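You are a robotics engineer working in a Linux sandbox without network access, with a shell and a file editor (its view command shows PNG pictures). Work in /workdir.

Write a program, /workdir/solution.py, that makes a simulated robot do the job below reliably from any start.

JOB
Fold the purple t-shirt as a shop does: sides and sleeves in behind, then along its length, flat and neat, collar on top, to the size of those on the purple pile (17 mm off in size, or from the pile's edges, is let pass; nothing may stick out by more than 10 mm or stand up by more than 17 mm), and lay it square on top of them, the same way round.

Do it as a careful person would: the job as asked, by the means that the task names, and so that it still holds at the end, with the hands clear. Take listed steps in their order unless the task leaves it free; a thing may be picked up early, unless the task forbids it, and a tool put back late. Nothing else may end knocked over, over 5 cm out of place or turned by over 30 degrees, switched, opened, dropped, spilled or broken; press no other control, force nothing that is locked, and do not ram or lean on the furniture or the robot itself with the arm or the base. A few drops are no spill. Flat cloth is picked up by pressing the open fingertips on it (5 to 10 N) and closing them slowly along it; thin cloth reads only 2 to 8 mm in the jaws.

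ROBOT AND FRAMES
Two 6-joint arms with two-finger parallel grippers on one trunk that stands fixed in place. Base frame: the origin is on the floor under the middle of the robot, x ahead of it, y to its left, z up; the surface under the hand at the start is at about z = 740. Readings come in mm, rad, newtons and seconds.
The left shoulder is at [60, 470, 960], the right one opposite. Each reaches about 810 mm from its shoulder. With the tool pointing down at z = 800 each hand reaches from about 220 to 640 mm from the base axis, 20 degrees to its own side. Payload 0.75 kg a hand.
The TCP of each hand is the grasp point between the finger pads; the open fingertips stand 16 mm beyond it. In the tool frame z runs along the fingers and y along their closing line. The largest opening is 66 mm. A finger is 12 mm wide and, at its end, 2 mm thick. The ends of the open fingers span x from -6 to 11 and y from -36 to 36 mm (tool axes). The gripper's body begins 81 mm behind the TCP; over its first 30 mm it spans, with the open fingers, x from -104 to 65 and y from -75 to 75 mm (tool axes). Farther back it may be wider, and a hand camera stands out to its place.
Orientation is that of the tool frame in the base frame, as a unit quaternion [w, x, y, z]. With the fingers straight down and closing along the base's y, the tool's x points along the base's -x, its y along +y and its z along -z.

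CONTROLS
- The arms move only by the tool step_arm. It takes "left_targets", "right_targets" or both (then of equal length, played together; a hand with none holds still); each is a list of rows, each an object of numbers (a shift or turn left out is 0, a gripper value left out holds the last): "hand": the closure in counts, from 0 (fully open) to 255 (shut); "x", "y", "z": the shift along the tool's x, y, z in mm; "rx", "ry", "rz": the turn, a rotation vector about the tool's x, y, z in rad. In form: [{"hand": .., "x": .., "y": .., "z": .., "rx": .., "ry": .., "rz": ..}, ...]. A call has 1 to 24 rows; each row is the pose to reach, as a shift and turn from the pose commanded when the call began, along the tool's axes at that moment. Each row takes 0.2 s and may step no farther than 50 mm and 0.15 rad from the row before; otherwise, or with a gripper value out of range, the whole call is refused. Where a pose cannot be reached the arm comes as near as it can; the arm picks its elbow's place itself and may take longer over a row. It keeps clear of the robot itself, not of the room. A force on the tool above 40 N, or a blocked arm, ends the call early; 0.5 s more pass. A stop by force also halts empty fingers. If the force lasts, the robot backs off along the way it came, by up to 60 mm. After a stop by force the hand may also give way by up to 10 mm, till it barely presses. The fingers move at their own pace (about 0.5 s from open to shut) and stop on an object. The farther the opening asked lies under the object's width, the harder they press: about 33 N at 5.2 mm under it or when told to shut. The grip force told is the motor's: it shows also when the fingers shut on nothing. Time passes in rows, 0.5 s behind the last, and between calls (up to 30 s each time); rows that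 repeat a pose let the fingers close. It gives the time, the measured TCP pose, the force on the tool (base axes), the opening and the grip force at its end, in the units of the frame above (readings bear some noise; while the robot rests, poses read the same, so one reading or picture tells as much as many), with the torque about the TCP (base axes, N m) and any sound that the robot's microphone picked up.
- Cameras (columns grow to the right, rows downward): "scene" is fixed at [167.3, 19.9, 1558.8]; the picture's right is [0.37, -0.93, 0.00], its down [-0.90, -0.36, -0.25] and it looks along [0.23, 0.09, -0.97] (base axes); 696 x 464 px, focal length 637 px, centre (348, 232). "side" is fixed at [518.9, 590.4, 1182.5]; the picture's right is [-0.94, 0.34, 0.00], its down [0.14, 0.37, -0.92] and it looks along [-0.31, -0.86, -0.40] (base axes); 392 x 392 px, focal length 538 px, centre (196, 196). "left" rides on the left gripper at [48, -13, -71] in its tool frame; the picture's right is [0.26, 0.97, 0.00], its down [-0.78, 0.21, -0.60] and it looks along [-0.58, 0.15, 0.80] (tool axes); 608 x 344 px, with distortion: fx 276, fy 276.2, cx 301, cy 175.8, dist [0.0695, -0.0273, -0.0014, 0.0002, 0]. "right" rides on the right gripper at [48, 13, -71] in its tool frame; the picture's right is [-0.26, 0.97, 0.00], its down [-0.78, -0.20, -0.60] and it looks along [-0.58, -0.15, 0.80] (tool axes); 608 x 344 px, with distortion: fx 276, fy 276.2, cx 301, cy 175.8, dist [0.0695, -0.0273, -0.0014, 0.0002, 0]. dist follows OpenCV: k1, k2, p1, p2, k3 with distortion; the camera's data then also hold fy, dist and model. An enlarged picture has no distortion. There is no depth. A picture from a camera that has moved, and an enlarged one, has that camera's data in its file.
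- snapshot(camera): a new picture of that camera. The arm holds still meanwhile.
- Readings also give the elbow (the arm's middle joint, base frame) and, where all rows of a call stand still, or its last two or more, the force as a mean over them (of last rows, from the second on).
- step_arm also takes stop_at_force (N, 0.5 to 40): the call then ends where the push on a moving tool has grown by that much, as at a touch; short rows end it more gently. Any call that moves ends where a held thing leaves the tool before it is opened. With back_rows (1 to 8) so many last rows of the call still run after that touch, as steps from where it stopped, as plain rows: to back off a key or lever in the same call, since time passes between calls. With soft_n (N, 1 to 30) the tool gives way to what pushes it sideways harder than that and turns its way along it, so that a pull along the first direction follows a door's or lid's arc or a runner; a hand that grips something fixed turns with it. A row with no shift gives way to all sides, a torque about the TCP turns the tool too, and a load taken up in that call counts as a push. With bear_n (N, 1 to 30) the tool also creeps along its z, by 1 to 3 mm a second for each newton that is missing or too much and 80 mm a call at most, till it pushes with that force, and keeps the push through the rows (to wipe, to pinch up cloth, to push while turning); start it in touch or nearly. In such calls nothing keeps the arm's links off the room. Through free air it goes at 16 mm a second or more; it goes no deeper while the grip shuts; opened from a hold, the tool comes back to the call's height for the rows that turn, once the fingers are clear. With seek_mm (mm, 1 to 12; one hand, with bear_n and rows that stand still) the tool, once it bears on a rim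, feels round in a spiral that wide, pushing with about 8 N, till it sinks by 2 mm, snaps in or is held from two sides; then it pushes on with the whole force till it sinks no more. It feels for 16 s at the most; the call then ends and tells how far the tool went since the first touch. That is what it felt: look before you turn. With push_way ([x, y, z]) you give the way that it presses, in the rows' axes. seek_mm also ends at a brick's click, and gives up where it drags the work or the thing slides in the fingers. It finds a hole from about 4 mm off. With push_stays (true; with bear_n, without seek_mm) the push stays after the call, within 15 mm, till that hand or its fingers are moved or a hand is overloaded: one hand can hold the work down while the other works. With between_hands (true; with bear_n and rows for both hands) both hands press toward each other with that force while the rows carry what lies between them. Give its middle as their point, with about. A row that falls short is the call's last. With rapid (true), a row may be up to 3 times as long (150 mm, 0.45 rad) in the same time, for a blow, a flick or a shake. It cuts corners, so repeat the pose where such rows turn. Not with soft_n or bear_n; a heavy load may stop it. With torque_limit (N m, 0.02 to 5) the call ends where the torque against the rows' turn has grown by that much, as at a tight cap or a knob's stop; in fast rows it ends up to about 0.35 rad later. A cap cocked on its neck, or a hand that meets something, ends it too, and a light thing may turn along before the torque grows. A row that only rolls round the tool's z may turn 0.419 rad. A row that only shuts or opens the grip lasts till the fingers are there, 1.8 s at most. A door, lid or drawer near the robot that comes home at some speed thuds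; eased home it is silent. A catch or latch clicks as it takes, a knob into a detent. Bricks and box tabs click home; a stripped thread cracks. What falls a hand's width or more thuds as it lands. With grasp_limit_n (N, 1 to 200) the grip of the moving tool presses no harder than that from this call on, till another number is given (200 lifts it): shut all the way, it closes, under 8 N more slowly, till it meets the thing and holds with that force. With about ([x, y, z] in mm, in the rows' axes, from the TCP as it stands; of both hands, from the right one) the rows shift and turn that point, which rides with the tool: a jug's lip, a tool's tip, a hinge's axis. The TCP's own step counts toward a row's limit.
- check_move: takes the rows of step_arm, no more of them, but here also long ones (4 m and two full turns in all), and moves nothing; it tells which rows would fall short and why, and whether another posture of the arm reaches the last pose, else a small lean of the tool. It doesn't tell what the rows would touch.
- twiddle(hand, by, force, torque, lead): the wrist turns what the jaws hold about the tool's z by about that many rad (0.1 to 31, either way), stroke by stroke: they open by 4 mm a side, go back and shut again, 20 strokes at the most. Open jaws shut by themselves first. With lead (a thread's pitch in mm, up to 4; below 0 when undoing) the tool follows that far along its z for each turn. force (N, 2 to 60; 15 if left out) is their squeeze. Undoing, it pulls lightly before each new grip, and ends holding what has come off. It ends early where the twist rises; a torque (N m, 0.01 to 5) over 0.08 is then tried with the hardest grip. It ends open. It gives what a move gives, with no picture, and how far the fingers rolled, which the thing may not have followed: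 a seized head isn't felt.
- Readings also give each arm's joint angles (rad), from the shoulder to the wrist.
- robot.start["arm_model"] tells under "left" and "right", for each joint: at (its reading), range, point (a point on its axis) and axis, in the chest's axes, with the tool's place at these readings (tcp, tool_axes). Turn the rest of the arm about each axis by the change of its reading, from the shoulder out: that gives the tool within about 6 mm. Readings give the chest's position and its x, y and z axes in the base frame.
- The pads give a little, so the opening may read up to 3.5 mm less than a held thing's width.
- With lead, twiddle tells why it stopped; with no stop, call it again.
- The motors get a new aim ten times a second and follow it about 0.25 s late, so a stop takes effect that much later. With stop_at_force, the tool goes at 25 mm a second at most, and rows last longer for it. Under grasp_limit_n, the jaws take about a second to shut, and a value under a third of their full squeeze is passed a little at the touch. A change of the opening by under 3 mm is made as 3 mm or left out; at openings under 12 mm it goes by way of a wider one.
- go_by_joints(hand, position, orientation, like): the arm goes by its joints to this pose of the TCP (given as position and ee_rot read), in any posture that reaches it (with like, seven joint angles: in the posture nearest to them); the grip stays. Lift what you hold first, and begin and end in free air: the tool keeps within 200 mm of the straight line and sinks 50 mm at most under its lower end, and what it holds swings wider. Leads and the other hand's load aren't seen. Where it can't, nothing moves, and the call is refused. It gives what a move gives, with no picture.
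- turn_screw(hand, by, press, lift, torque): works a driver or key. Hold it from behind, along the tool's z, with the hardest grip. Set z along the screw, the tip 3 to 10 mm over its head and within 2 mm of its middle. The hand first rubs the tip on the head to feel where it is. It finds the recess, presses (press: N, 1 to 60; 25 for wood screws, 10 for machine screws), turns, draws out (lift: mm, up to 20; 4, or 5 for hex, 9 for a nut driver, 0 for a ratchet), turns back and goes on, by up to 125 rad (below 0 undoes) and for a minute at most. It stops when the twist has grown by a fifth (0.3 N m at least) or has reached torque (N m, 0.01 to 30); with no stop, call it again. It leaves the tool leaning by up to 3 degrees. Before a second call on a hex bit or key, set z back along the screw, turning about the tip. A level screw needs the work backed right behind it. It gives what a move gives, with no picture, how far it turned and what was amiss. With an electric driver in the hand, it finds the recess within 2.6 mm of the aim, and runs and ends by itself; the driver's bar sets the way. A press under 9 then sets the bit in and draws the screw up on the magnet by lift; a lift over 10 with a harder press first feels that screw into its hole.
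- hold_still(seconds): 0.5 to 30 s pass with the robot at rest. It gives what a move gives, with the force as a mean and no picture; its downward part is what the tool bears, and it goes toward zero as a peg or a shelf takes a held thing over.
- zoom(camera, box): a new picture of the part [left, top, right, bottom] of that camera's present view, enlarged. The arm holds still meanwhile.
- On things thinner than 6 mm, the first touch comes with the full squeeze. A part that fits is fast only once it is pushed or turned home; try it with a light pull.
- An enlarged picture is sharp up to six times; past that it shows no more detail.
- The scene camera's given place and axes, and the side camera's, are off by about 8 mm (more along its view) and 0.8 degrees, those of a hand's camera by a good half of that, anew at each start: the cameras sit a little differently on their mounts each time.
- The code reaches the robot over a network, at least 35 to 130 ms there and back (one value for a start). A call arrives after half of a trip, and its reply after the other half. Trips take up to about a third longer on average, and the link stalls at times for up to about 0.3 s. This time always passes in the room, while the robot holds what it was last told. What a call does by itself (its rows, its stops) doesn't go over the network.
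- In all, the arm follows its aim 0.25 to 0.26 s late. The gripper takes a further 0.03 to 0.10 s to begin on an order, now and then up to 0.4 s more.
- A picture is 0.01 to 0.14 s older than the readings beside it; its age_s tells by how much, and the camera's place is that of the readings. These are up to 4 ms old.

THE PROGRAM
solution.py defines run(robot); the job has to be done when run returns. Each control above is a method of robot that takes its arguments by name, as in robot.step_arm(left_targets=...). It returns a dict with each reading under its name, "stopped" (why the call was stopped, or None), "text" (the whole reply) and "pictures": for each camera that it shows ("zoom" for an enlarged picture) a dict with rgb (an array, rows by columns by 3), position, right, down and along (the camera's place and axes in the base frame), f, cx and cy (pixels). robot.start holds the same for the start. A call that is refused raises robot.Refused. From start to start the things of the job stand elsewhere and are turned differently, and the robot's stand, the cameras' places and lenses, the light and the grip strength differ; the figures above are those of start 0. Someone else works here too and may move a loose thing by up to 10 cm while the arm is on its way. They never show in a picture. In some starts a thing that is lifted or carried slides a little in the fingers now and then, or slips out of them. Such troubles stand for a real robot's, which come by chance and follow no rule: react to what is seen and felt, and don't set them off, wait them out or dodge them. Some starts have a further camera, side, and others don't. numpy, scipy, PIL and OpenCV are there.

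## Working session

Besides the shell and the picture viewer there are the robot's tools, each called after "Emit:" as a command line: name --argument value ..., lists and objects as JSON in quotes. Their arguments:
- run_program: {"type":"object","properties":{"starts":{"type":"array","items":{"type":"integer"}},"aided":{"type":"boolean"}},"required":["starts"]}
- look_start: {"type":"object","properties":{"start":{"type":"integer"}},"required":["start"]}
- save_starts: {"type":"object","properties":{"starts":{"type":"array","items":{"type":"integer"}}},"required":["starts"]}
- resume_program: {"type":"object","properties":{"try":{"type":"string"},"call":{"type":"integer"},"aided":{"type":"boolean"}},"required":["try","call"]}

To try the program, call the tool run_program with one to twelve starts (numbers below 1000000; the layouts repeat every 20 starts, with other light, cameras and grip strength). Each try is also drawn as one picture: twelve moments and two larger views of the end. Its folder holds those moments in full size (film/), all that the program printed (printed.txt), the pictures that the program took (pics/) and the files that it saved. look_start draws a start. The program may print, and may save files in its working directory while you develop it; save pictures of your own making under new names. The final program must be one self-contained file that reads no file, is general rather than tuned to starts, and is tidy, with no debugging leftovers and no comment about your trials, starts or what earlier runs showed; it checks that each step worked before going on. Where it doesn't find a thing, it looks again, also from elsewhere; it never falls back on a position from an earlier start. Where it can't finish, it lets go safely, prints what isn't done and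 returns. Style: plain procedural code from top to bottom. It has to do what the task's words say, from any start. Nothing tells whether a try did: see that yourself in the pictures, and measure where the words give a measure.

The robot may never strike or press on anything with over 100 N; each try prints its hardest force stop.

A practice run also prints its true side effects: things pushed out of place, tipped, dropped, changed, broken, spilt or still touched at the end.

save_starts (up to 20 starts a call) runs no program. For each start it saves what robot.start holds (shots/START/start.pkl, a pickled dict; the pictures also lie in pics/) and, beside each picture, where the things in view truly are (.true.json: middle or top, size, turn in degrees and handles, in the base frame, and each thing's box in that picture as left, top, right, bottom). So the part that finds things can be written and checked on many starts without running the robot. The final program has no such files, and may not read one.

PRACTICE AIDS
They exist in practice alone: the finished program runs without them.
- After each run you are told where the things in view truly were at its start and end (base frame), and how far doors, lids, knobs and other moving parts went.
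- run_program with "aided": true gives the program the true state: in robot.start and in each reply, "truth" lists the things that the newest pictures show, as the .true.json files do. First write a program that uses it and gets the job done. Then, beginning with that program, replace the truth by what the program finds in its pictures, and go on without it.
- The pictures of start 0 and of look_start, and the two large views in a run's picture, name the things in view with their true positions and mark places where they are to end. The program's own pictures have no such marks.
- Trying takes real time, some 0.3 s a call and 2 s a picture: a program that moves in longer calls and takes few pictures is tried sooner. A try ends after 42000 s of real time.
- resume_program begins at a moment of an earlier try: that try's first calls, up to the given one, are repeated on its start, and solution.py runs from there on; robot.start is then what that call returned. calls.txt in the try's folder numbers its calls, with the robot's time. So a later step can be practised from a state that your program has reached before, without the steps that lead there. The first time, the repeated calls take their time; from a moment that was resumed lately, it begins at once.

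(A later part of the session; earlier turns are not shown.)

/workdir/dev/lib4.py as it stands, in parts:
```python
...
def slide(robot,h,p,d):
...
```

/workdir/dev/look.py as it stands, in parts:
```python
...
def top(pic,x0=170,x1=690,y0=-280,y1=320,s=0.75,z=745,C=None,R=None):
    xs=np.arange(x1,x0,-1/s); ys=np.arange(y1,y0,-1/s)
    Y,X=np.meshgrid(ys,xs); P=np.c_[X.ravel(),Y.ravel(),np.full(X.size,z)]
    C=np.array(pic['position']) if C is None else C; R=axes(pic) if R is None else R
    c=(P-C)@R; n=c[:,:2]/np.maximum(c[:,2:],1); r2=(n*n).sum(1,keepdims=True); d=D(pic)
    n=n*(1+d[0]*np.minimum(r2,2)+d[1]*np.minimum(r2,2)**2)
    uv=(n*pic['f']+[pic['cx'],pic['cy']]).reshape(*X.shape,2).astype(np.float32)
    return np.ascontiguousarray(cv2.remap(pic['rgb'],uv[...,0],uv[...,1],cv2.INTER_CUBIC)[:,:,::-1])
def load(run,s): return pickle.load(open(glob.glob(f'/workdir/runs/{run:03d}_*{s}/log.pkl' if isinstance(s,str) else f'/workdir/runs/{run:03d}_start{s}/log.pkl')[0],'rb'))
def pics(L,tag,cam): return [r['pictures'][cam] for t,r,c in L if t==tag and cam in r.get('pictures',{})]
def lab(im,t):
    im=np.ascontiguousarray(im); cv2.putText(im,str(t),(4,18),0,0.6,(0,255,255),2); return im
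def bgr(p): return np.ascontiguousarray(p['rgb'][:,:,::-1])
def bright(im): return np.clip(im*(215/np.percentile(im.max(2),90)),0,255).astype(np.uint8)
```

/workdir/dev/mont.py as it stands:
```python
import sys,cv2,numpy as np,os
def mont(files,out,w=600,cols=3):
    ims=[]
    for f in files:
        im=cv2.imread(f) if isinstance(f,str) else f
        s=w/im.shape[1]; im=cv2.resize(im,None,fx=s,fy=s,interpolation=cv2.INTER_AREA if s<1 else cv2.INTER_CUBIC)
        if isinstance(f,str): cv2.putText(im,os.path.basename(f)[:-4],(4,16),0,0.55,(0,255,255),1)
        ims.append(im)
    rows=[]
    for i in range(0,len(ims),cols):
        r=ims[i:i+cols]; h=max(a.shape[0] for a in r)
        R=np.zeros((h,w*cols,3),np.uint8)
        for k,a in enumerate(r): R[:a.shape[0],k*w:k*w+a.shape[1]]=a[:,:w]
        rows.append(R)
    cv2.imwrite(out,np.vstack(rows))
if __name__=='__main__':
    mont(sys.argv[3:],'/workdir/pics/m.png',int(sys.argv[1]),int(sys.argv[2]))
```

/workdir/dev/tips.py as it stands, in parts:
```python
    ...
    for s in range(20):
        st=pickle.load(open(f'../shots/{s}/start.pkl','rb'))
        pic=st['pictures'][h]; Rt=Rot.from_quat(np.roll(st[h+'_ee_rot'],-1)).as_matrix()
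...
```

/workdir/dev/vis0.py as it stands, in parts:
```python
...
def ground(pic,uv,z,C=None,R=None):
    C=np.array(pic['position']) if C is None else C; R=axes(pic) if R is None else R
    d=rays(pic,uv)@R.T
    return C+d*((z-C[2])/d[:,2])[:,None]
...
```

View /workdir/pics/m.png

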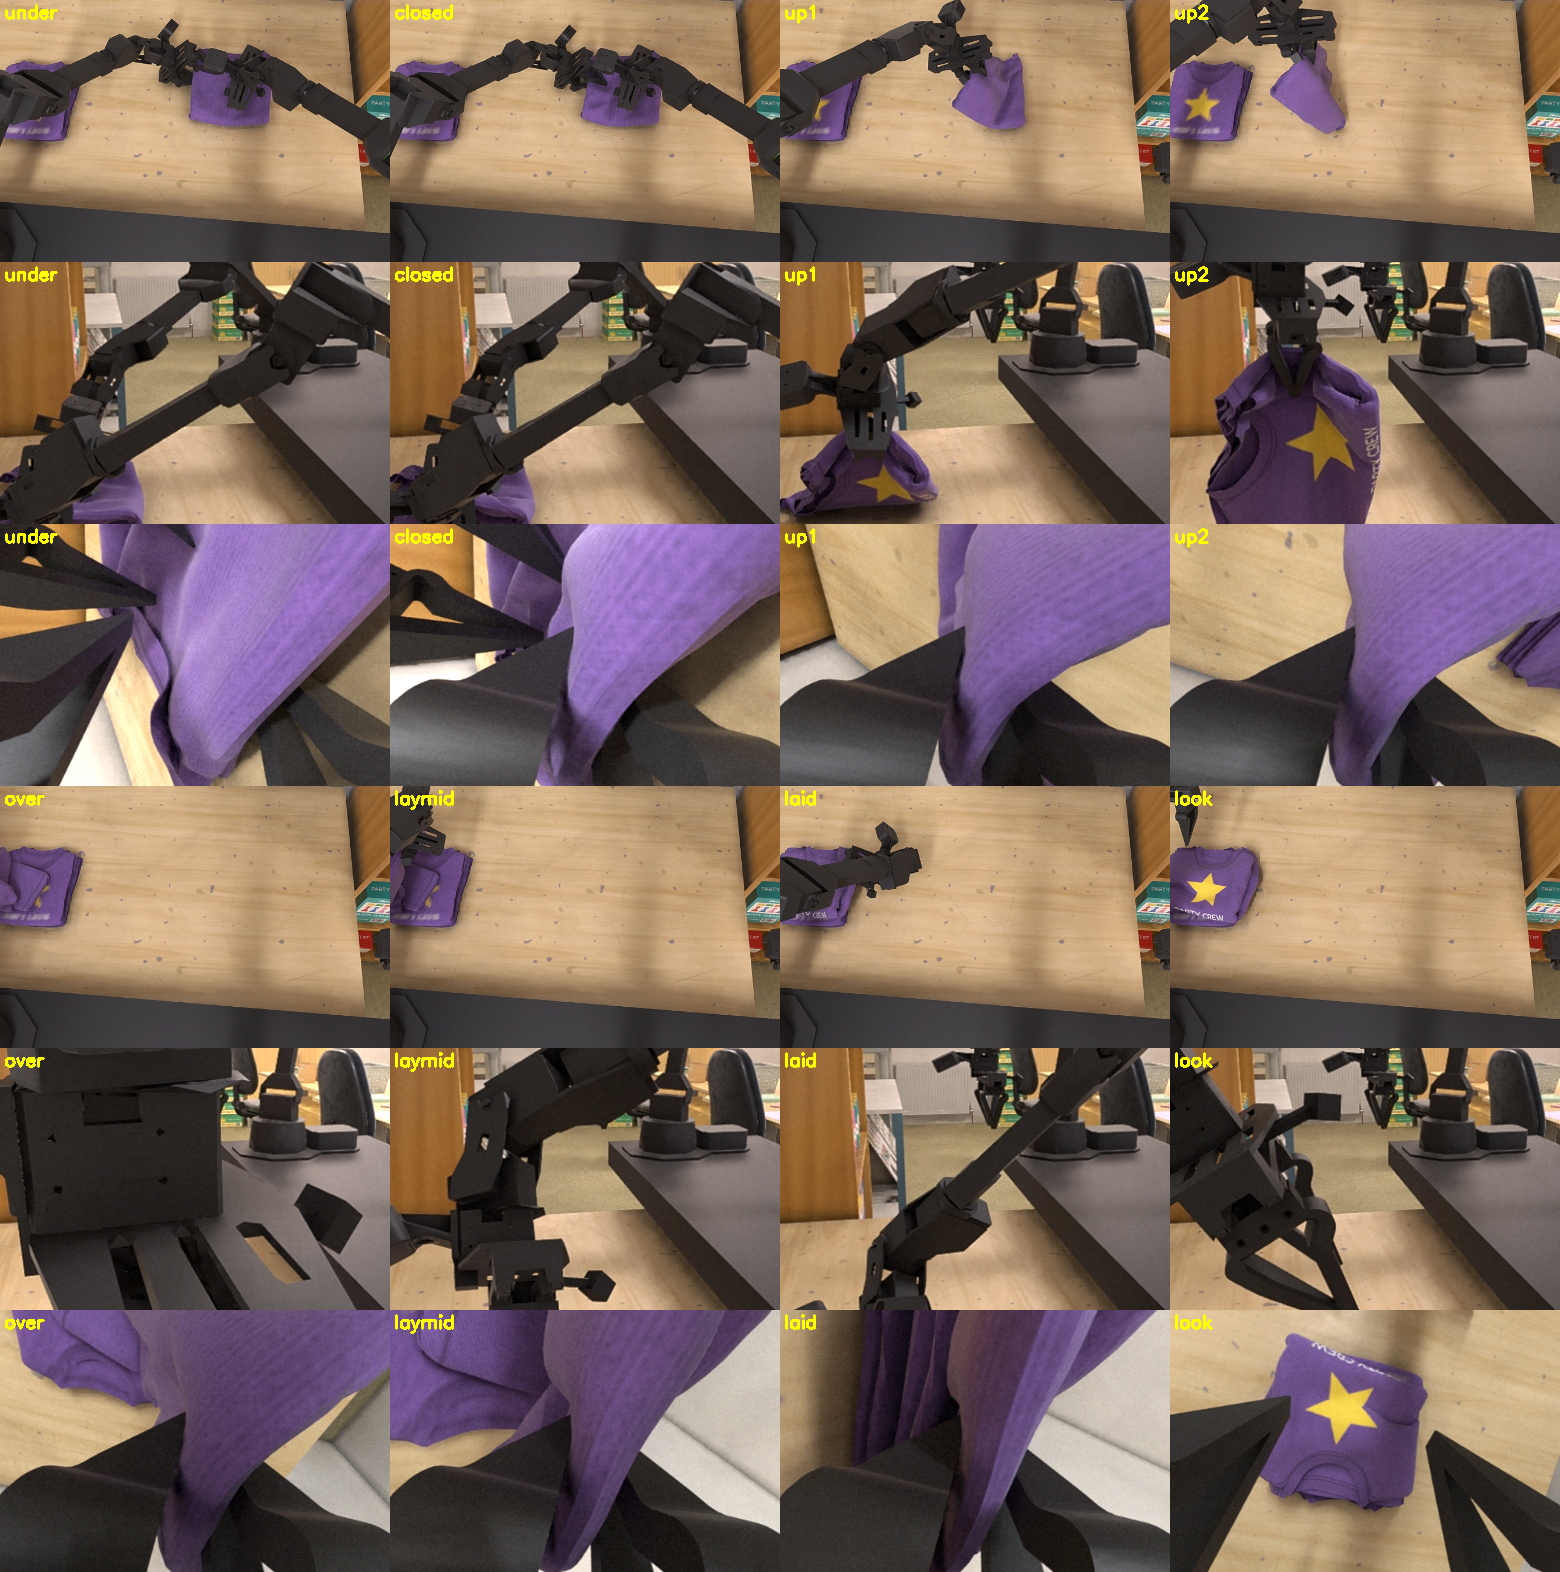

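```bash
cd /workdir/dev
python3 - <<'E'
from look import *
L=load(11,1)
a=bright(bgr(pics(L,'final','scene')[0]))[60:300,0:260]
b=bright(bgr(pics(L,'look','left')[0]))[10:290,140:440]
c=bright(bgr(pics(L,'out','left')[0]))
d=bright(bgr(pics(L,'open','left')[0]))
mont([a,b,c,d],'../pics/m.png',640,2)
print([t for t in L[-1][1]['truth'] if 'shirt' in t['name']], [t for t in L[-2][1]['truth'] if 'shirt' in t['name']][0])
E
```

```text
[{'name': 'purple t-shirt', 'centre': [439.0, 465.0, 794.0], 'corners': [[530.0, 581.0, 786.0], [366.0, 557.0, 802.0], [343.0, 381.0, 796.0], [542.0, 378.0, 751.0]], 'top_z': 827.0, 'own_corners': [[536.0, 573.0, 783.0], [549.0, 399.0, 789.0], [453.0, 509.0, 804.0], [473.0, 457.0, 783.0]], 'lies_open': 0.27, 'neck': [532.0, 464.0, 789.0]}, {'name': 'folded purple t-shirt', 'centre': [449.0, 488.0, 771.0], 'size': [189.0, 229.0, 21.0], 'yaw': -88.0, 'tilt': 0, 'foot_top_z': [761.0, 782.0]}, {'name': 'folded purple t-shirt', 'centre': [460.0, 482.0, 750.0], 'size': [189.0, 229.0, 21.0], 'yaw': -90.0, 'tilt': 0, 'foot_top_z': [738.0, 762.0]}] {'name': 'purple t-shirt', 'centre': [439.0, 465.0, 794.0], 'corners': [[530.0, 581.0, 786.0], [366.0, 557.0, 802.0], [343.0, 381.0, 796.0], [542.0, 378.0, 751.0]], 'top_z': 827.0, 'own_corners': [[536.0, 573.0, 783.0], [549.0, 399.0, 789.0], [453.0, 509.0, 804.0], [473.0, 457.0, 783.0]], 'lies_open': 0.27, 'neck': [532.0, 464.0, 789.0]}
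```

View /workdir/pics/m.png

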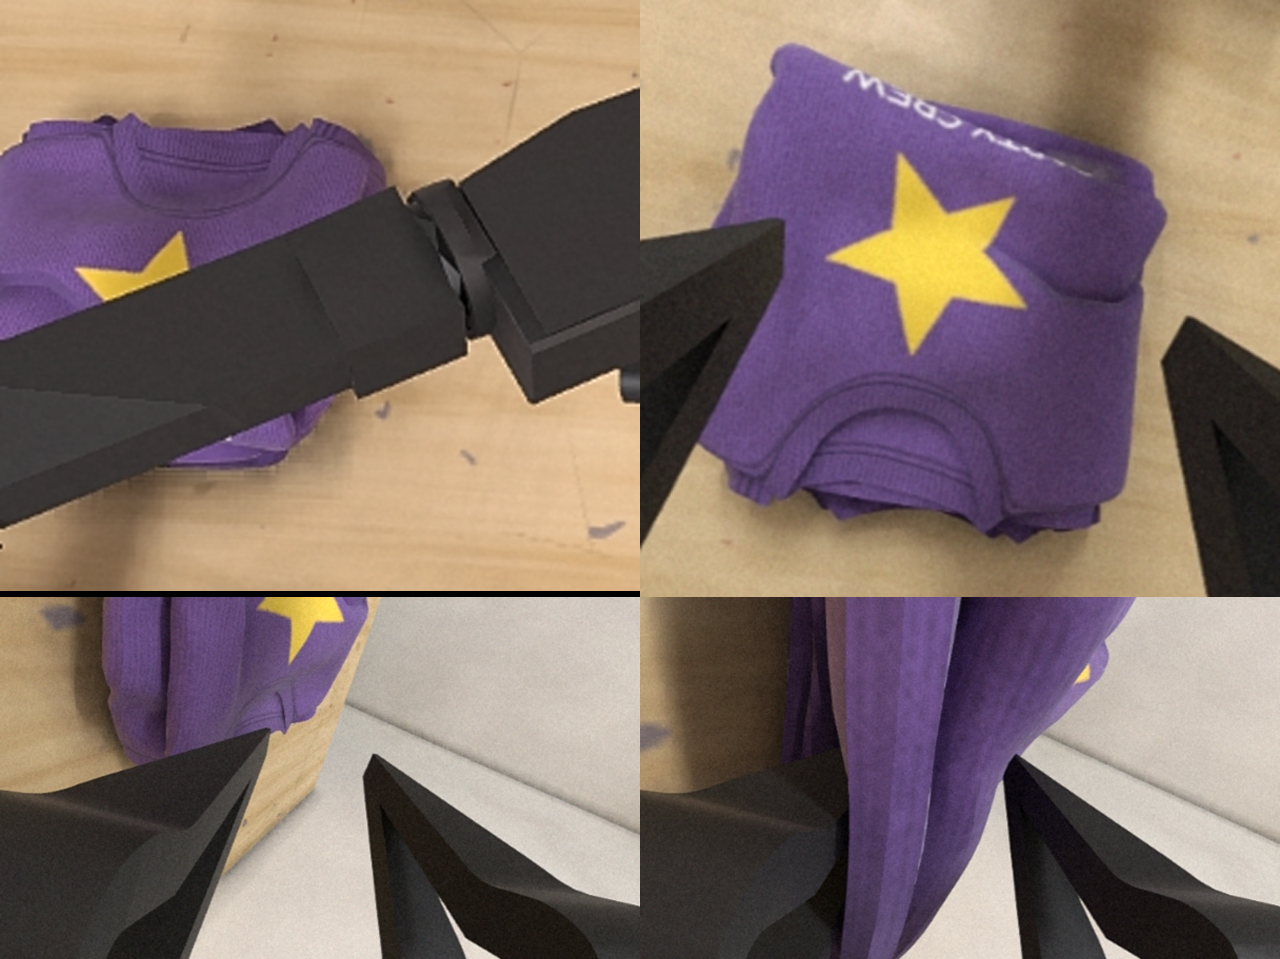

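```bash
cd /workdir/dev; cat > v2.py <<'E'
from look import *
import sys
run=int(sys.argv[1]); S=[int(s) for s in sys.argv[2].split(',')]; tags=sys.argv[3].split(',')
box=[float(v) for v in sys.argv[4].split(',')] if len(sys.argv)>4 else (210,720,-190,190)
ims=[]
Ls={s:load(run,s) for s in S}
w=min(390,1560//len(S)); sc=w/(box[3]-box[2])
for tag in tags:
    i=-1
    if ':' in tag: tag,i=tag.split(':'); i=int(i)
    for s in S:
        P=pics(Ls[s],tag,'scene')
        im=bright(top(P[i],*box,sc,752)) if len(P)>max(i,0) else np.zeros((100,w,3),np.uint8)
        for k in range(int(box[2])//50*50,int(box[3]),50): cv2.line(im,(int((box[3]-k)*sc),im.shape[0]-8),(int((box[3]-k)*sc),im.shape[0]),(0,0,255),1)
        for k in range(int(box[0])//50*50,int(box[1]),50): cv2.line(im,(0,int((box[1]-k)*sc)),(8,int((box[1]-k)*sc)),(0,0,255),1)
        ims.append(lab(im,f'{s} {tag}'))
mont(ims,'../pics/m.png',w,len(S))
E
python3 v2.py 12 0,1,3,6,7,16 side-1,side1,strip 200,720,-170,200; for s in 0 1 3 6 7 16; do grep -E "STOP" ../runs/012_start$s/out.txt; grep -E "^(closed|fix)" ../runs/012_start$s/out.txt | grep -v "{" | sed -E 's/.*gap=([0-9.]+) gf=([0-9.]+).*/\1\/\2/' | tr '\n' ' '; grep "^strip" ../runs/012_start$s/out.txt | tail -1 | sed 's/.*top_z/top_z/'; done
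```

```text
1.7/33.7 2.0/33.7 1.4/33.5 2.0/32.8 1.4/33.0 2.0/32.7 2.7/32.8 2.0/33.3 2.7/32.9 2.0/33.2 2.7/33.1 1.7/32.5 top_z': 782.0}
2.3/25.1 2.1/25.0 2.3/24.8 2.1/25.0 2.3/25.1 2.1/25.3 2.6/24.8 1.8/25.1 2.6/24.9 1.8/25.4 2.6/24.7 1.6/25.0 top_z': 767.0}
2.1/23.1 2.1/22.4 2.1/22.8 1.8/23.2 2.1/23.2 1.8/23.1 2.5/23.1 2.1/23.0 2.5/23.0 2.1/23.3 2.5/22.5 1.8/23.4 top_z': 769.0}
2.1/25.2 2.1/26.0 1.5/26.3 2.1/25.5 1.8/26.2 2.1/25.9 2.7/26.5 2.1/25.8 2.4/26.0 2.1/26.1 2.4/26.3 1.8/26.5 top_z': 768.0}
2.1/32.9 1.8/32.9 1.8/32.7 1.8/32.7 1.8/32.4 1.6/32.8 2.1/33.5 2.1/32.8 1.8/32.7 2.1/32.6 2.1/33.0 2.1/33.4 top_z': 770.0}
1.7/28.8 2.0/29.0 1.7/29.1 2.0/29.2 1.7/28.9 1.7/28.9 2.3/28.9 2.0/29.1 2.3/28.8 2.0/28.3 2.3/29.2 2.0/28.4 top_z': 764.0}
```

View /workdir/pics/m.png

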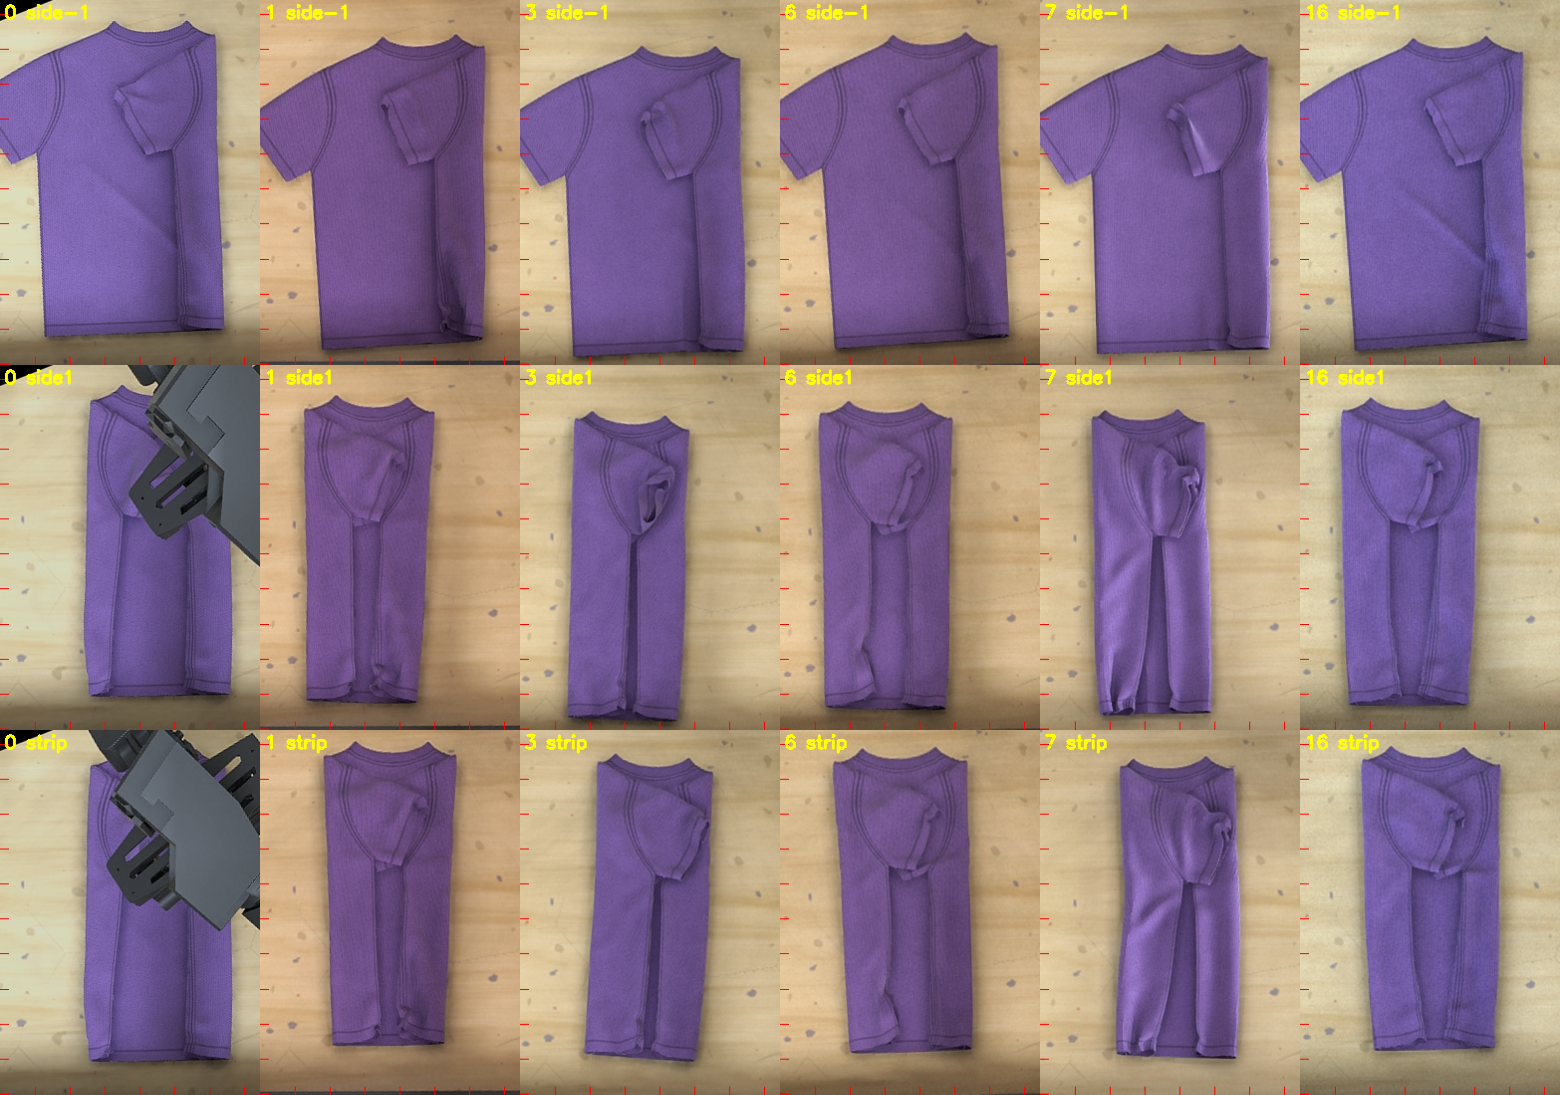

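```bash
cd /workdir/dev; python3 - <<'E'
from look import *
for s in (0,1,3,6,7,16):
    L=load(12,s); side=0; seen={}
    print('start',s)
    for t,r,c in L:
        if t in('dragged','mid','arc','fixed','released','side-1','side1') and 'scene' in r.get('pictures',{}):
            sh=[x for x in r['truth'] if x['name']=='purple t-shirt'][0]; oc=np.array(sh['own_corners'])
            i=(0,3,1) if side==0 else (1,2,0)
            seen[t]=f"{t[:4]} n{sh['neck'][1]:.0f} oh{oc[i[2],1]:.0f} h{oc[i[0],1]:.0f} s{oc[i[1],1]:.0f}"
            if t.startswith('side'): print('  ',' | '.join(seen[k] for k in ('dragged','mid','fixed',t))); side=1; seen={}
E
python3 v2.py 12 0,1,3,6,7,16 dragged:0,mid:0,fixed:0,mid:1,fixed:1 200,720,-290,260
```

```text
start 0
   drag n-32 oh121 h-191 s-266 | mid n-32 oh121 h-134 s-142 | fixe n-32 oh121 h-81 s1 | side n-33 oh122 h-77 s15
   drag n-46 oh-85 h96 s198 | mid n-46 oh-85 h64 s38 | fixe n-46 oh-86 h44 s2 | side n-46 oh-86 h33 s-64
start 1
   drag n-32 oh111 h-193 s-268 | mid n-32 oh111 h-132 s-141 | fixe n-32 oh111 h-78 s7 | side n-33 oh112 h-70 s18
   drag n37 oh31 h192 s289 | mid n37 oh30 h134 s145 | fixe n35 oh30 h78 s-12 | side n38 oh31 h70 s-7
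start 3
   drag n-29 oh118 h-193 s-275 | mid n-32 oh119 h-131 s-139 | fixe n-32 oh119 h-72 s9 | side n-32 oh119 h-63 s12
   drag n39 oh31 h192 s279 | mid n41 oh30 h130 s135 | fixe n41 oh30 h75 s-15 | side n41 oh30 h54 s-17
start 6
   drag n-26 oh119 h-190 s-268 | mid n-26 oh119 h-133 s-141 | fixe n-25 oh119 h-81 s1 | side n-26 oh120 h-79 s13
   drag n38 oh16 h185 s285 | mid n39 oh15 h131 s141 | fixe n39 oh15 h79 s-4 | side n38 oh15 h62 s-7
start 7
   drag n-37 oh119 h-191 s-277 | mid n-39 oh119 h-134 s-141 | fixe n-37 oh119 h-82 s9 | side n-38 oh119 h-69 s12
   drag n47 oh14 h192 s285 | mid n50 oh12 h133 s133 | fixe n50 oh13 h81 s-15 | side n53 oh12 h72 s-23
start 16
   drag n-22 oh117 h-193 s-264 | mid n-22 oh118 h-129 s-145 | fixe n-22 oh118 h-71 s-3 | side n-23 oh118 h-70 s10
   drag n40 oh19 h186 s286 | mid n40 oh18 h124 s143 | fixe n40 oh18 h64 s-3 | side n40 oh17 h57 s-3
```

View /workdir/pics/m.png

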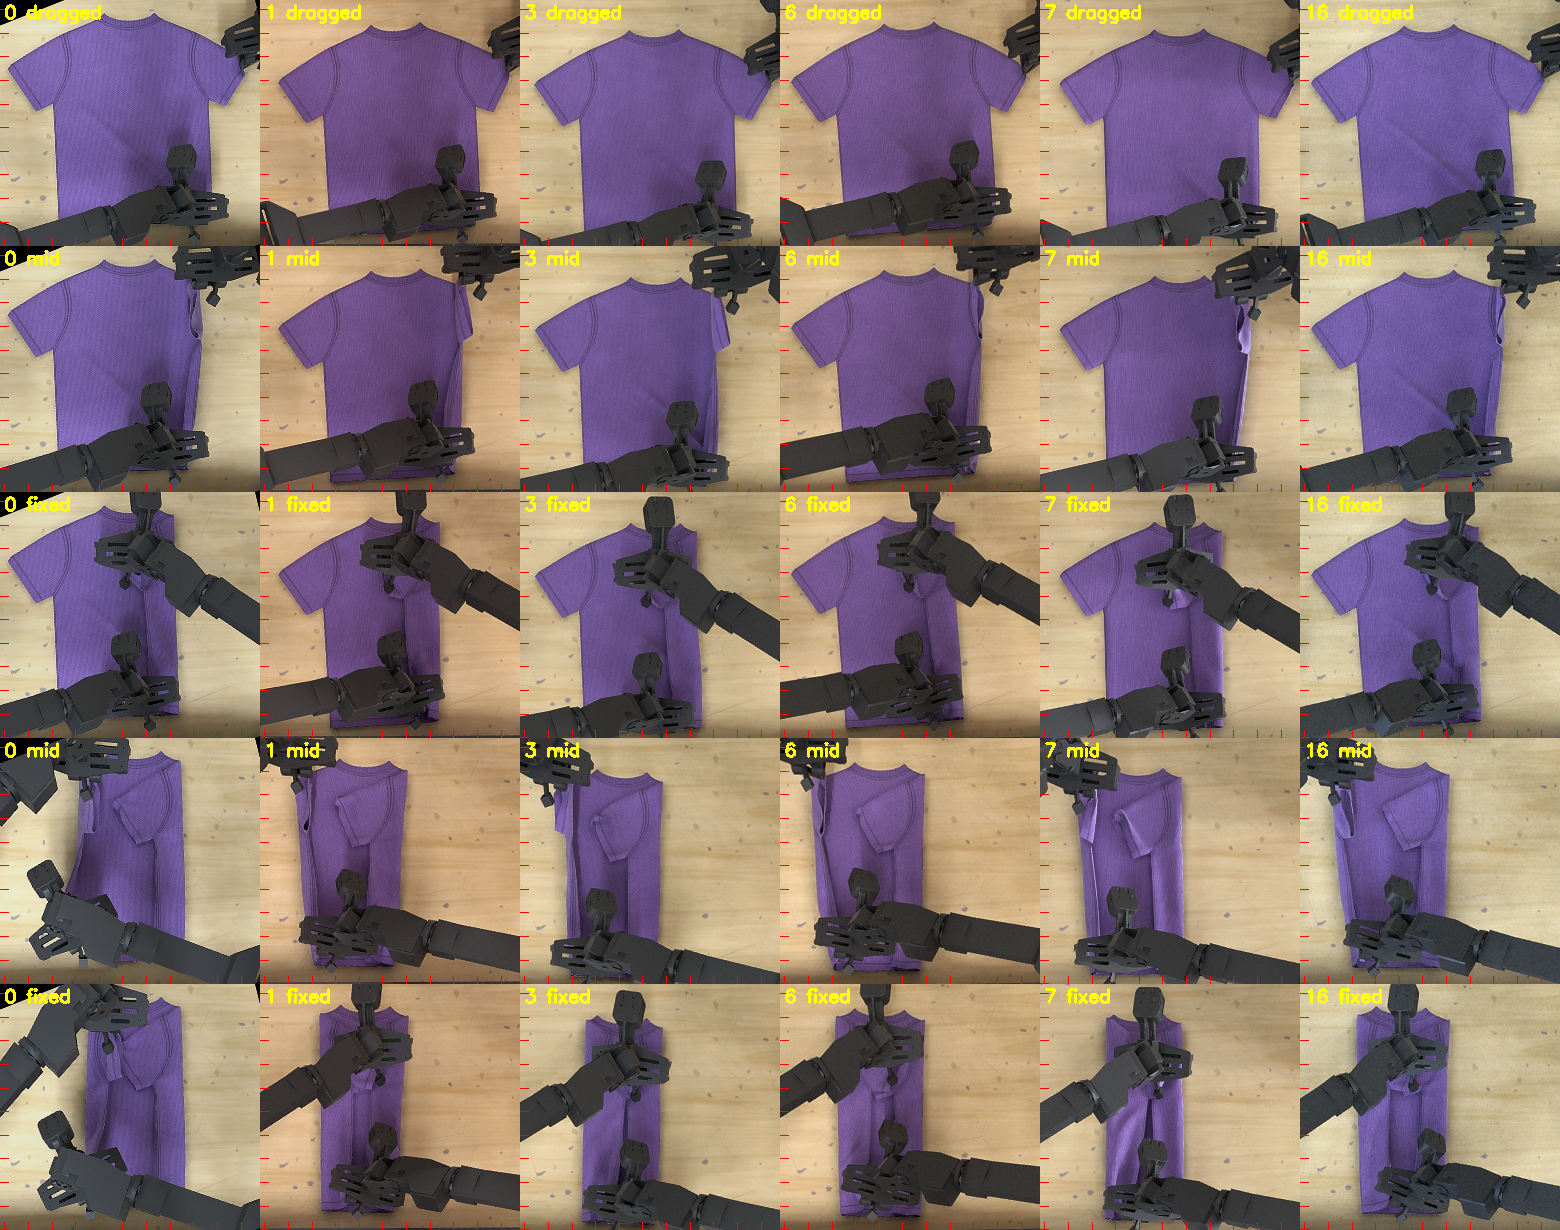

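```bash
cd /workdir/dev; cut -c1-150 ../runs/012_start0/out.txt | grep -v "{" | tail -32 | head -24; python3 - <<'E'
from look import *
L=load(12,0)
for t,r,c in L:
    if 'left_joint angles' in r and 28<r['time']<64: print(r['time'],np.round(r['left_joint angles'],2),np.round(r['right_joint angles'],2), r['text'][:150].replace('\n',' ') if 'short' in r['text'] else '')
E
```

```text
arc            t=31.1 l p=[246.6 -80.4 776.8] err=[ 1.8 -1.3 10.3] rot=[-0.2 -0.6 -0.5] F=[0.3, -1.6, 4.1] gap=1.4 gf=33.0 stop=None
arc            t=31.1 r p=[565.    3.1 768. ] err=[0.3 0.2 1.6] rot=[-0.3  0.8  0.2] F=[-9.9, -12.3, 6.3] gap=2.0 gf=32.7 stop=None
fix            t=31.1 l p=[246.6 -80.4 776.8] err=[ 1.8 -1.3 10.3] rot=[-0.2 -0.6 -0.5] F=[0.3, -1.6, 4.1] gap=1.4 gf=33.0 stop=None
fix            t=31.1 r p=[565.    3.1 768. ] err=[0.3 0.2 1.6] rot=[-0.3  0.8  0.2] F=[-9.9, -12.3, 6.3] gap=2.0 gf=32.7 stop=None
released       t=33.2 l p=[244.6 -65.4 824.1] err=[-0.2 -0.3 -7.4] rot=[ 1.  -0.1 -0.1] F=[4.9, -12.9, -6.5] gap=24.1 gf=0.0 stop=None
released       t=33.2 r p=[557.7   8.7 808.8] err=[ -2.7  -4.  -22.6] rot=[-1.   1.6 -0.3] F=[6.6, 7.4, -7.6] gap=23.8 gf=0.1 stop=None
frame [ 27.7 -47.3] 1.2 2.6
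pressed        t=40.3 r p=[477.5 -88.6 759.3] err=[1.2 2.7 8.3] rot=[ 0.6 -0.  -0.2] F=[-15.3, -14.7, 8.6] gap=65.6 gf=0.0 stop=None
slid           t=41.5 r p=[ 483.  -123.1  757.9] err=[-5.4 15.4  6.9] rot=[ 1.1 -0.2  0.9] F=[11.8, 12.8, 7.4] gap=64.9 gf=0.0 stop=None
moved [  6. -34.] wanted [ 10. -38.]
frame [ 32.8 -68.7] 1.4 8.2
corner right [243.2 104.3] off [6.2 1.3]
corner left [561.4 196. ] off [-5.6  1. ]
hover          t=49.6 r p=[245.   98.4 773.1] err=[-2.3  0.4  1.1] rot=[-0.2 -0.1 -0. ] F=[-8.5, -24.6, 3.9] gap=35.0 gf=0.0 stop=None
hover          t=49.6 l p=[560.3 192.6 774.7] err=[ 0.2 -0.7  2.7] rot=[-0.3  0.6 -0. ] F=[8.9, -4.5, 0.7] gap=25.8 gf=0.1 stop=None
press          t=50.8 r p=[247.8 102.2 757.6] err=[-1.9  4.5 14.6] rot=[ 1.  -0.4 -0. ] F=[2.7, 7.6, 12.0] gap=35.4 gf=1.0 stop=None
press          t=50.8 l p=[562.6 191.5 756.6] err=[ 2.5 -2.5 12.3] rot=[-0.6 -0.1 -0. ] F=[-0.1, -0.4, 7.9] gap=25.8 gf=0.1 stop=None
closed         t=52.7 r p=[252.  100.1 756.8] err=[-1.9  8.9 13.8] rot=[ 1.5 -0.5  0.1] F=[6.7, 21.1, 9.4] gap=2.7 gf=32.8 stop=None
closed         t=52.7 l p=[561.9 187.5 756.8] err=[ 3.1 -1.1 12.5] rot=[-1.  -0.5 -0. ] F=[-15.0, 7.8, 9.0] gap=2.0 gf=33.3 stop=None
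dragged        t=53.6 l p=[562.5 187.1 769.1] err=[ -9.9 -97.1   3.1] rot=[-0.9 -1.4  1.3] F=[-13.9, 8.3, 1.8] gap=2.0 gf=32.8 stop=None
dragged        t=53.6 r p=[252.   98.  760.7] err=[  2.1 -85.7  -2.4] rot=[-34.8  -7.2  30.4] F=[-7.8, -24.8, 3.1] gap=2.7 gf=33.0 stop=None
fix            t=54.4 r p=[252.5  99.  760.2] err=[   4.1 -104.7   -2.9] rot=[-34.5  -7.4  30.3] F=[4.4, 9.0, 2.2] gap=2.7 gf=32.9 stop=None
fix            t=54.4 l p=[566.  194.2 768.8] err=[ -16.  -110.     2.8] rot=[-0.8 -1.4  1.4] F=[3.4, -2.0, 0.5] gap=2.0 gf=33.2 stop=None
arc            t=58.8 r p=[282.4  47.3 838.1] err=[ 32.1 -26.8  71.6] rot=[-32.9  -6.9  33.7] F=[3.7, 9.6, -5.1] gap=2.7 gf=33.0 stop=None
28.1 [1.23 0.86 0.   1.17 0.24 0.62 1.12] [0.57 0.78 0.   1.08 0.03 0.99 0.38] 
31.1 [1.2  0.78 0.   1.4  0.26 0.56 1.13] [ 0.79  1.1   0.    0.87 -0.28  0.53  0.9 ] 
33.2 [1.19 0.66 0.   1.45 0.23 0.65 1.17] [ 0.81  1.03  0.    0.85 -0.26  0.64  0.89] 
36.4 [ 0.53 -0.19  0.    2.14  0.01  1.19  0.52] [ 0.71 -0.23  0.    2.2   0.01  1.17  0.71] 
39.1 [ 0.53 -0.19  0.    2.14  0.01  1.19  0.52] [0.74 0.96 0.   0.96 0.01 1.22 0.48] 
40.3 [ 0.53 -0.19  0.    2.14  0.01  1.19  0.52] [0.74 1.01 0.   0.94 0.01 1.18 0.49] 
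41.5 [ 0.53 -0.19  0.    2.14  0.01  1.19  0.52] [0.68 0.93 0.   1.1  0.01 1.09 0.41] 
42.6 [ 0.53 -0.19  0.    2.14  0.    1.19  0.52] [0.69 0.85 0.   1.02 0.01 1.31 0.44] 
44.8 [ 0.53 -0.19  0.    2.14  0.    1.2   0.52] [ 0.7  -0.24  0.    2.2   0.01  1.17  0.69] 
48.2 [0.51 0.99 0.   0.86 0.   1.25 0.27] [1.26 1.15 0.   0.55 0.   1.44 0.68] 
49.6 [0.51 0.99 0.   0.92 0.   1.2  0.27] [ 1.26  1.2   0.    0.51 -0.    1.44  0.67] 
50.8 [0.51 1.02 0.   0.92 0.   1.16 0.26] [ 1.25  1.23  0.    0.51 -0.    1.39  0.67] 
52.7 [0.51 1.02 0.   0.92 0.   1.15 0.27] [1.25 1.2  0.   0.55 0.   1.36 0.66] 
53.6 [0.51 1.02 0.   0.88 0.   1.21 0.27] [1.24 1.23 0.   0.48 0.   1.43 0.66] time: 53.6 left_position: [562.5, 187.1, 769.1] left_ee_rot: [0.013, 0.119, 0.993, -0.006] left_ft_force: [-13.9, 8.3, 1.8] left_torque: [-0.16, -0.15
54.4 [0.5  1.02 0.   0.88 0.   1.22 0.26] [1.24 1.23 0.   0.48 0.   1.42 0.66] time: 54.4 left_position: [566.0, 194.2, 768.8] left_ee_rot: [0.013, 0.118, 0.993, -0.005] left_ft_force: [3.4, -2.0, 0.5] left_torque: [0.01, 0.17, 0
57.1 [ 0.74  1.    0.    0.6  -0.07  1.18  0.6 ] [ 1.22  1.1   0.    0.54 -0.06  1.58  0.72] 
58.8 [ 0.82  1.23  0.    0.2  -0.14  1.22  0.71] [ 1.2   1.02  0.    0.66 -0.09  1.58  0.74] time: 58.8 left_position: [550.8, -20.2, 868.4] left_ee_rot: [0.221, 0.062, 0.966, -0.116] left_ft_force: [0.9, -1.2, -0.9] left_torque: [0.16, 0.27, 
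60.0 [ 0.79  1.25  0.    0.2  -0.13  1.22  0.68] [ 1.24  1.    0.    0.73 -0.09  1.53  0.79] 
61.5 [ 0.79  1.25  0.    0.2  -0.13  1.22  0.68] [ 1.24  0.98  0.    0.75 -0.09  1.53  0.8 ] time: 61.5 left_position: [565.3, -3.9, 855.1] left_ee_rot: [0.216, 0.059, 0.969, -0.11] left_ft_force: [1.4, -1.9, -6.6] left_torque: [0.2, 0.17, 0.0
```

```bash
cd /workdir/dev
python3 - <<'E'
from look import *
L=load(12,0)
for t,r,c in L:
    if 'time' in r and abs(r['time']-53.6)<0.1: print(r['text'][-700:]); print([k for k in r]); break
im=np.full((640,1200,3),255,np.uint8)
P=lambda p:(int(850-p[1]*0.9),int(720-p[0]*0.8))
for s in range(20):
    st=pickle.load(open(f'../shots/{s}/start.pkl','rb')); pic=st['pictures']['scene']; h,w=pic['rgb'].shape[:2]
    G=ground(pic,[(0,0),(w,0),(w,h),(0,h)],745); col=tuple(int(v) for v in np.random.RandomState(s).randint(0,200,3))
    cv2.polylines(im,[np.array([P(g) for g in G])],True,col,1); cv2.putText(im,str(s),P(G[:2].mean(0)+[0,(s-10)*25,0]),0,0.5,col,2)
    print(s,np.round(pic['position']).astype(int).tolist(),round(pic['f']),(w,h),'side' in st['pictures'],end=' | ')
H=np.array([(200,166.5),(470,166.5),(456,202),(546,252),(634,85),(650.5,51),(636,0)]); Q=np.vstack([H,H[::-1]*[1,-1]])+[34,0]
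cv2.polylines(im,[np.array([P(g) for g in Q])],True,(200,0,200),3)
cv2.imwrite('../pics/m.png',im)
E
```

```text
bow: [310.1, 329.0, 1066.0]
right_position: [252.0, 98.0, 760.7]
right_ee_rot: [0.0, -0.287, 0.958, -0.001]
right_ft_force: [-7.8, -24.8, 3.1]
right_torque: [0.32, -0.05, -0.04]
right_finger_gap: 2.7
right_gripper_force: 33.0
right_joint angles: [1.244, 1.234, 0.0, 0.48, 0.0, 1.429, 0.661]
right_elbow: [157.1, -183.1, 1003.0]
right hand out of reach, approached as far as the arm can: row 1 (row 1: joint 2 at its end (1 is at the shoulder); short by 8.0 mm and 0.0 rad)
left joints allow a turn about the tool's z of: [3.316, -2.793]
right joints allow a turn about the tool's z of: [2.269, -3.665]
chest position: [0.0, -0.2, 960.0]
chest axes: [[1.0, 0.0, 0.0], [0.0, 1.0, 0.0], [0.0, 0.0, 1.0]]
['stopped', 'text', 'time', 'left_position', 'left_ee_rot', 'left_ft_force', 'left_torque', 'left_finger_gap', 'left_gripper_force', 'left_joint angles', 'left_elbow', 'right_position', 'right_ee_rot', 'right_ft_force', 'right_torque', 'right_finger_gap', 'right_gripper_force', 'right_joint angles', 'right_elbow', 'right hand out of reach, approached as far as the arm can', "left joints allow a turn about the tool's z of", "right joints allow a turn about the tool's z of", 'chest position', 'chest axes', 'truth', 'pictures']
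0 [167, 20, 1559] 637 (696, 464) True | 1 [80, 51, 1566] 637 (696, 464) True | 2 [439, -26, 1556] 637 (696, 464) True | 3 [126, -14, 1550] 637 (696, 464) True | 4 [213, 20, 1573] 637 (696, 464) True | 5 [142, -32, 1556] 637 (696, 464) True | 6 [52, 15, 1544] 637 (696, 464) True | 7 [108, 25, 1544] 637 (696, 464) True | 8 [142, 296, 1526] 637 (696, 464) True | 9 [175, 54, 1560] 637 (696, 464) True | 10 [81, -110, 1525] 637 (696, 464) True | 11 [350, 7, 1570] 637 (696, 464) True | 12 [106, 168, 1534] 637 (696, 464) True | 13 [69, 141, 1518] 637 (696, 464) True | 14 [487, 138, 1538] 637 (696, 464) True | 15 [241, 12, 1569] 637 (696, 464) True | 16 [120, 64, 1563] 637 (696, 464) True | 17 [165, 8, 1583] 637 (696, 464) True | 18 [208, -5, 1568] 637 (696, 464) True | 19 [418, -155, 1546] 637 (696, 464) True | 
```

View /workdir/pics/m.png

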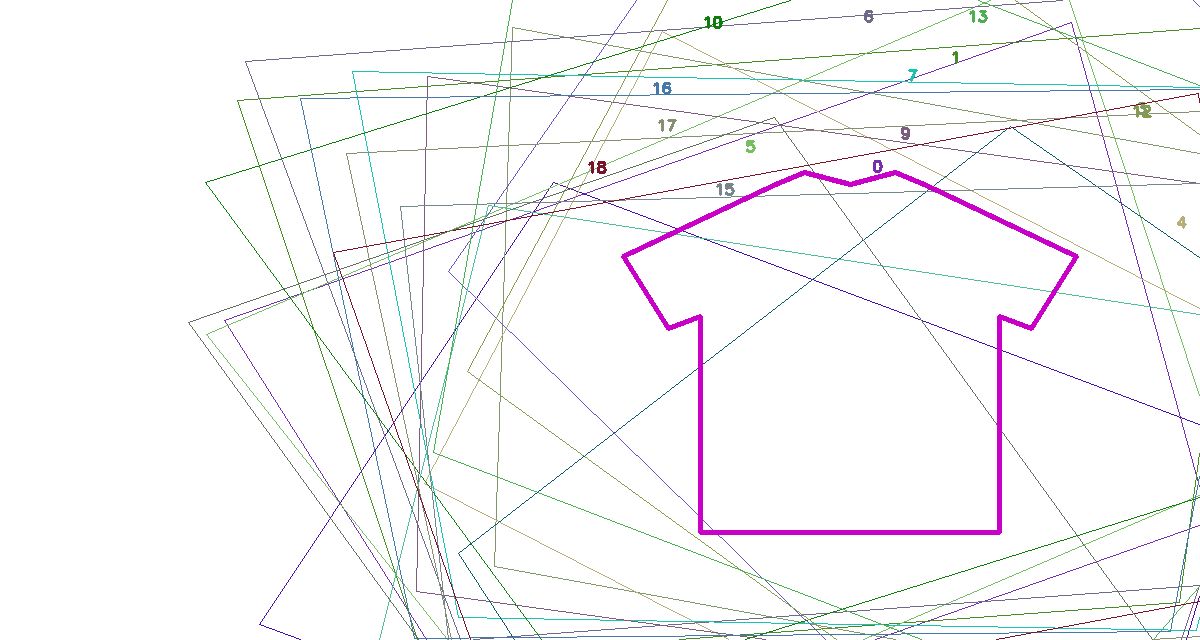

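```bash
cd /workdir/dev; python3 - <<'E'
from look import *
ims=[]
for s in (2,8,11,14,19,15,12,13):
    st=pickle.load(open(f'../shots/{s}/start.pkl','rb')); pic=st['pictures']['scene']
    im=bright(top(pic,120,760,-360,680,0.375))
    for x in (200,400,600): cv2.line(im,(0,int((760-x)*.375)),(12,int((760-x)*.375)),(0,0,255),1)
    ims.append(lab(im,s))
mont(ims,'../pics/m.png',390,4)
E
```

```text
(no output)
```

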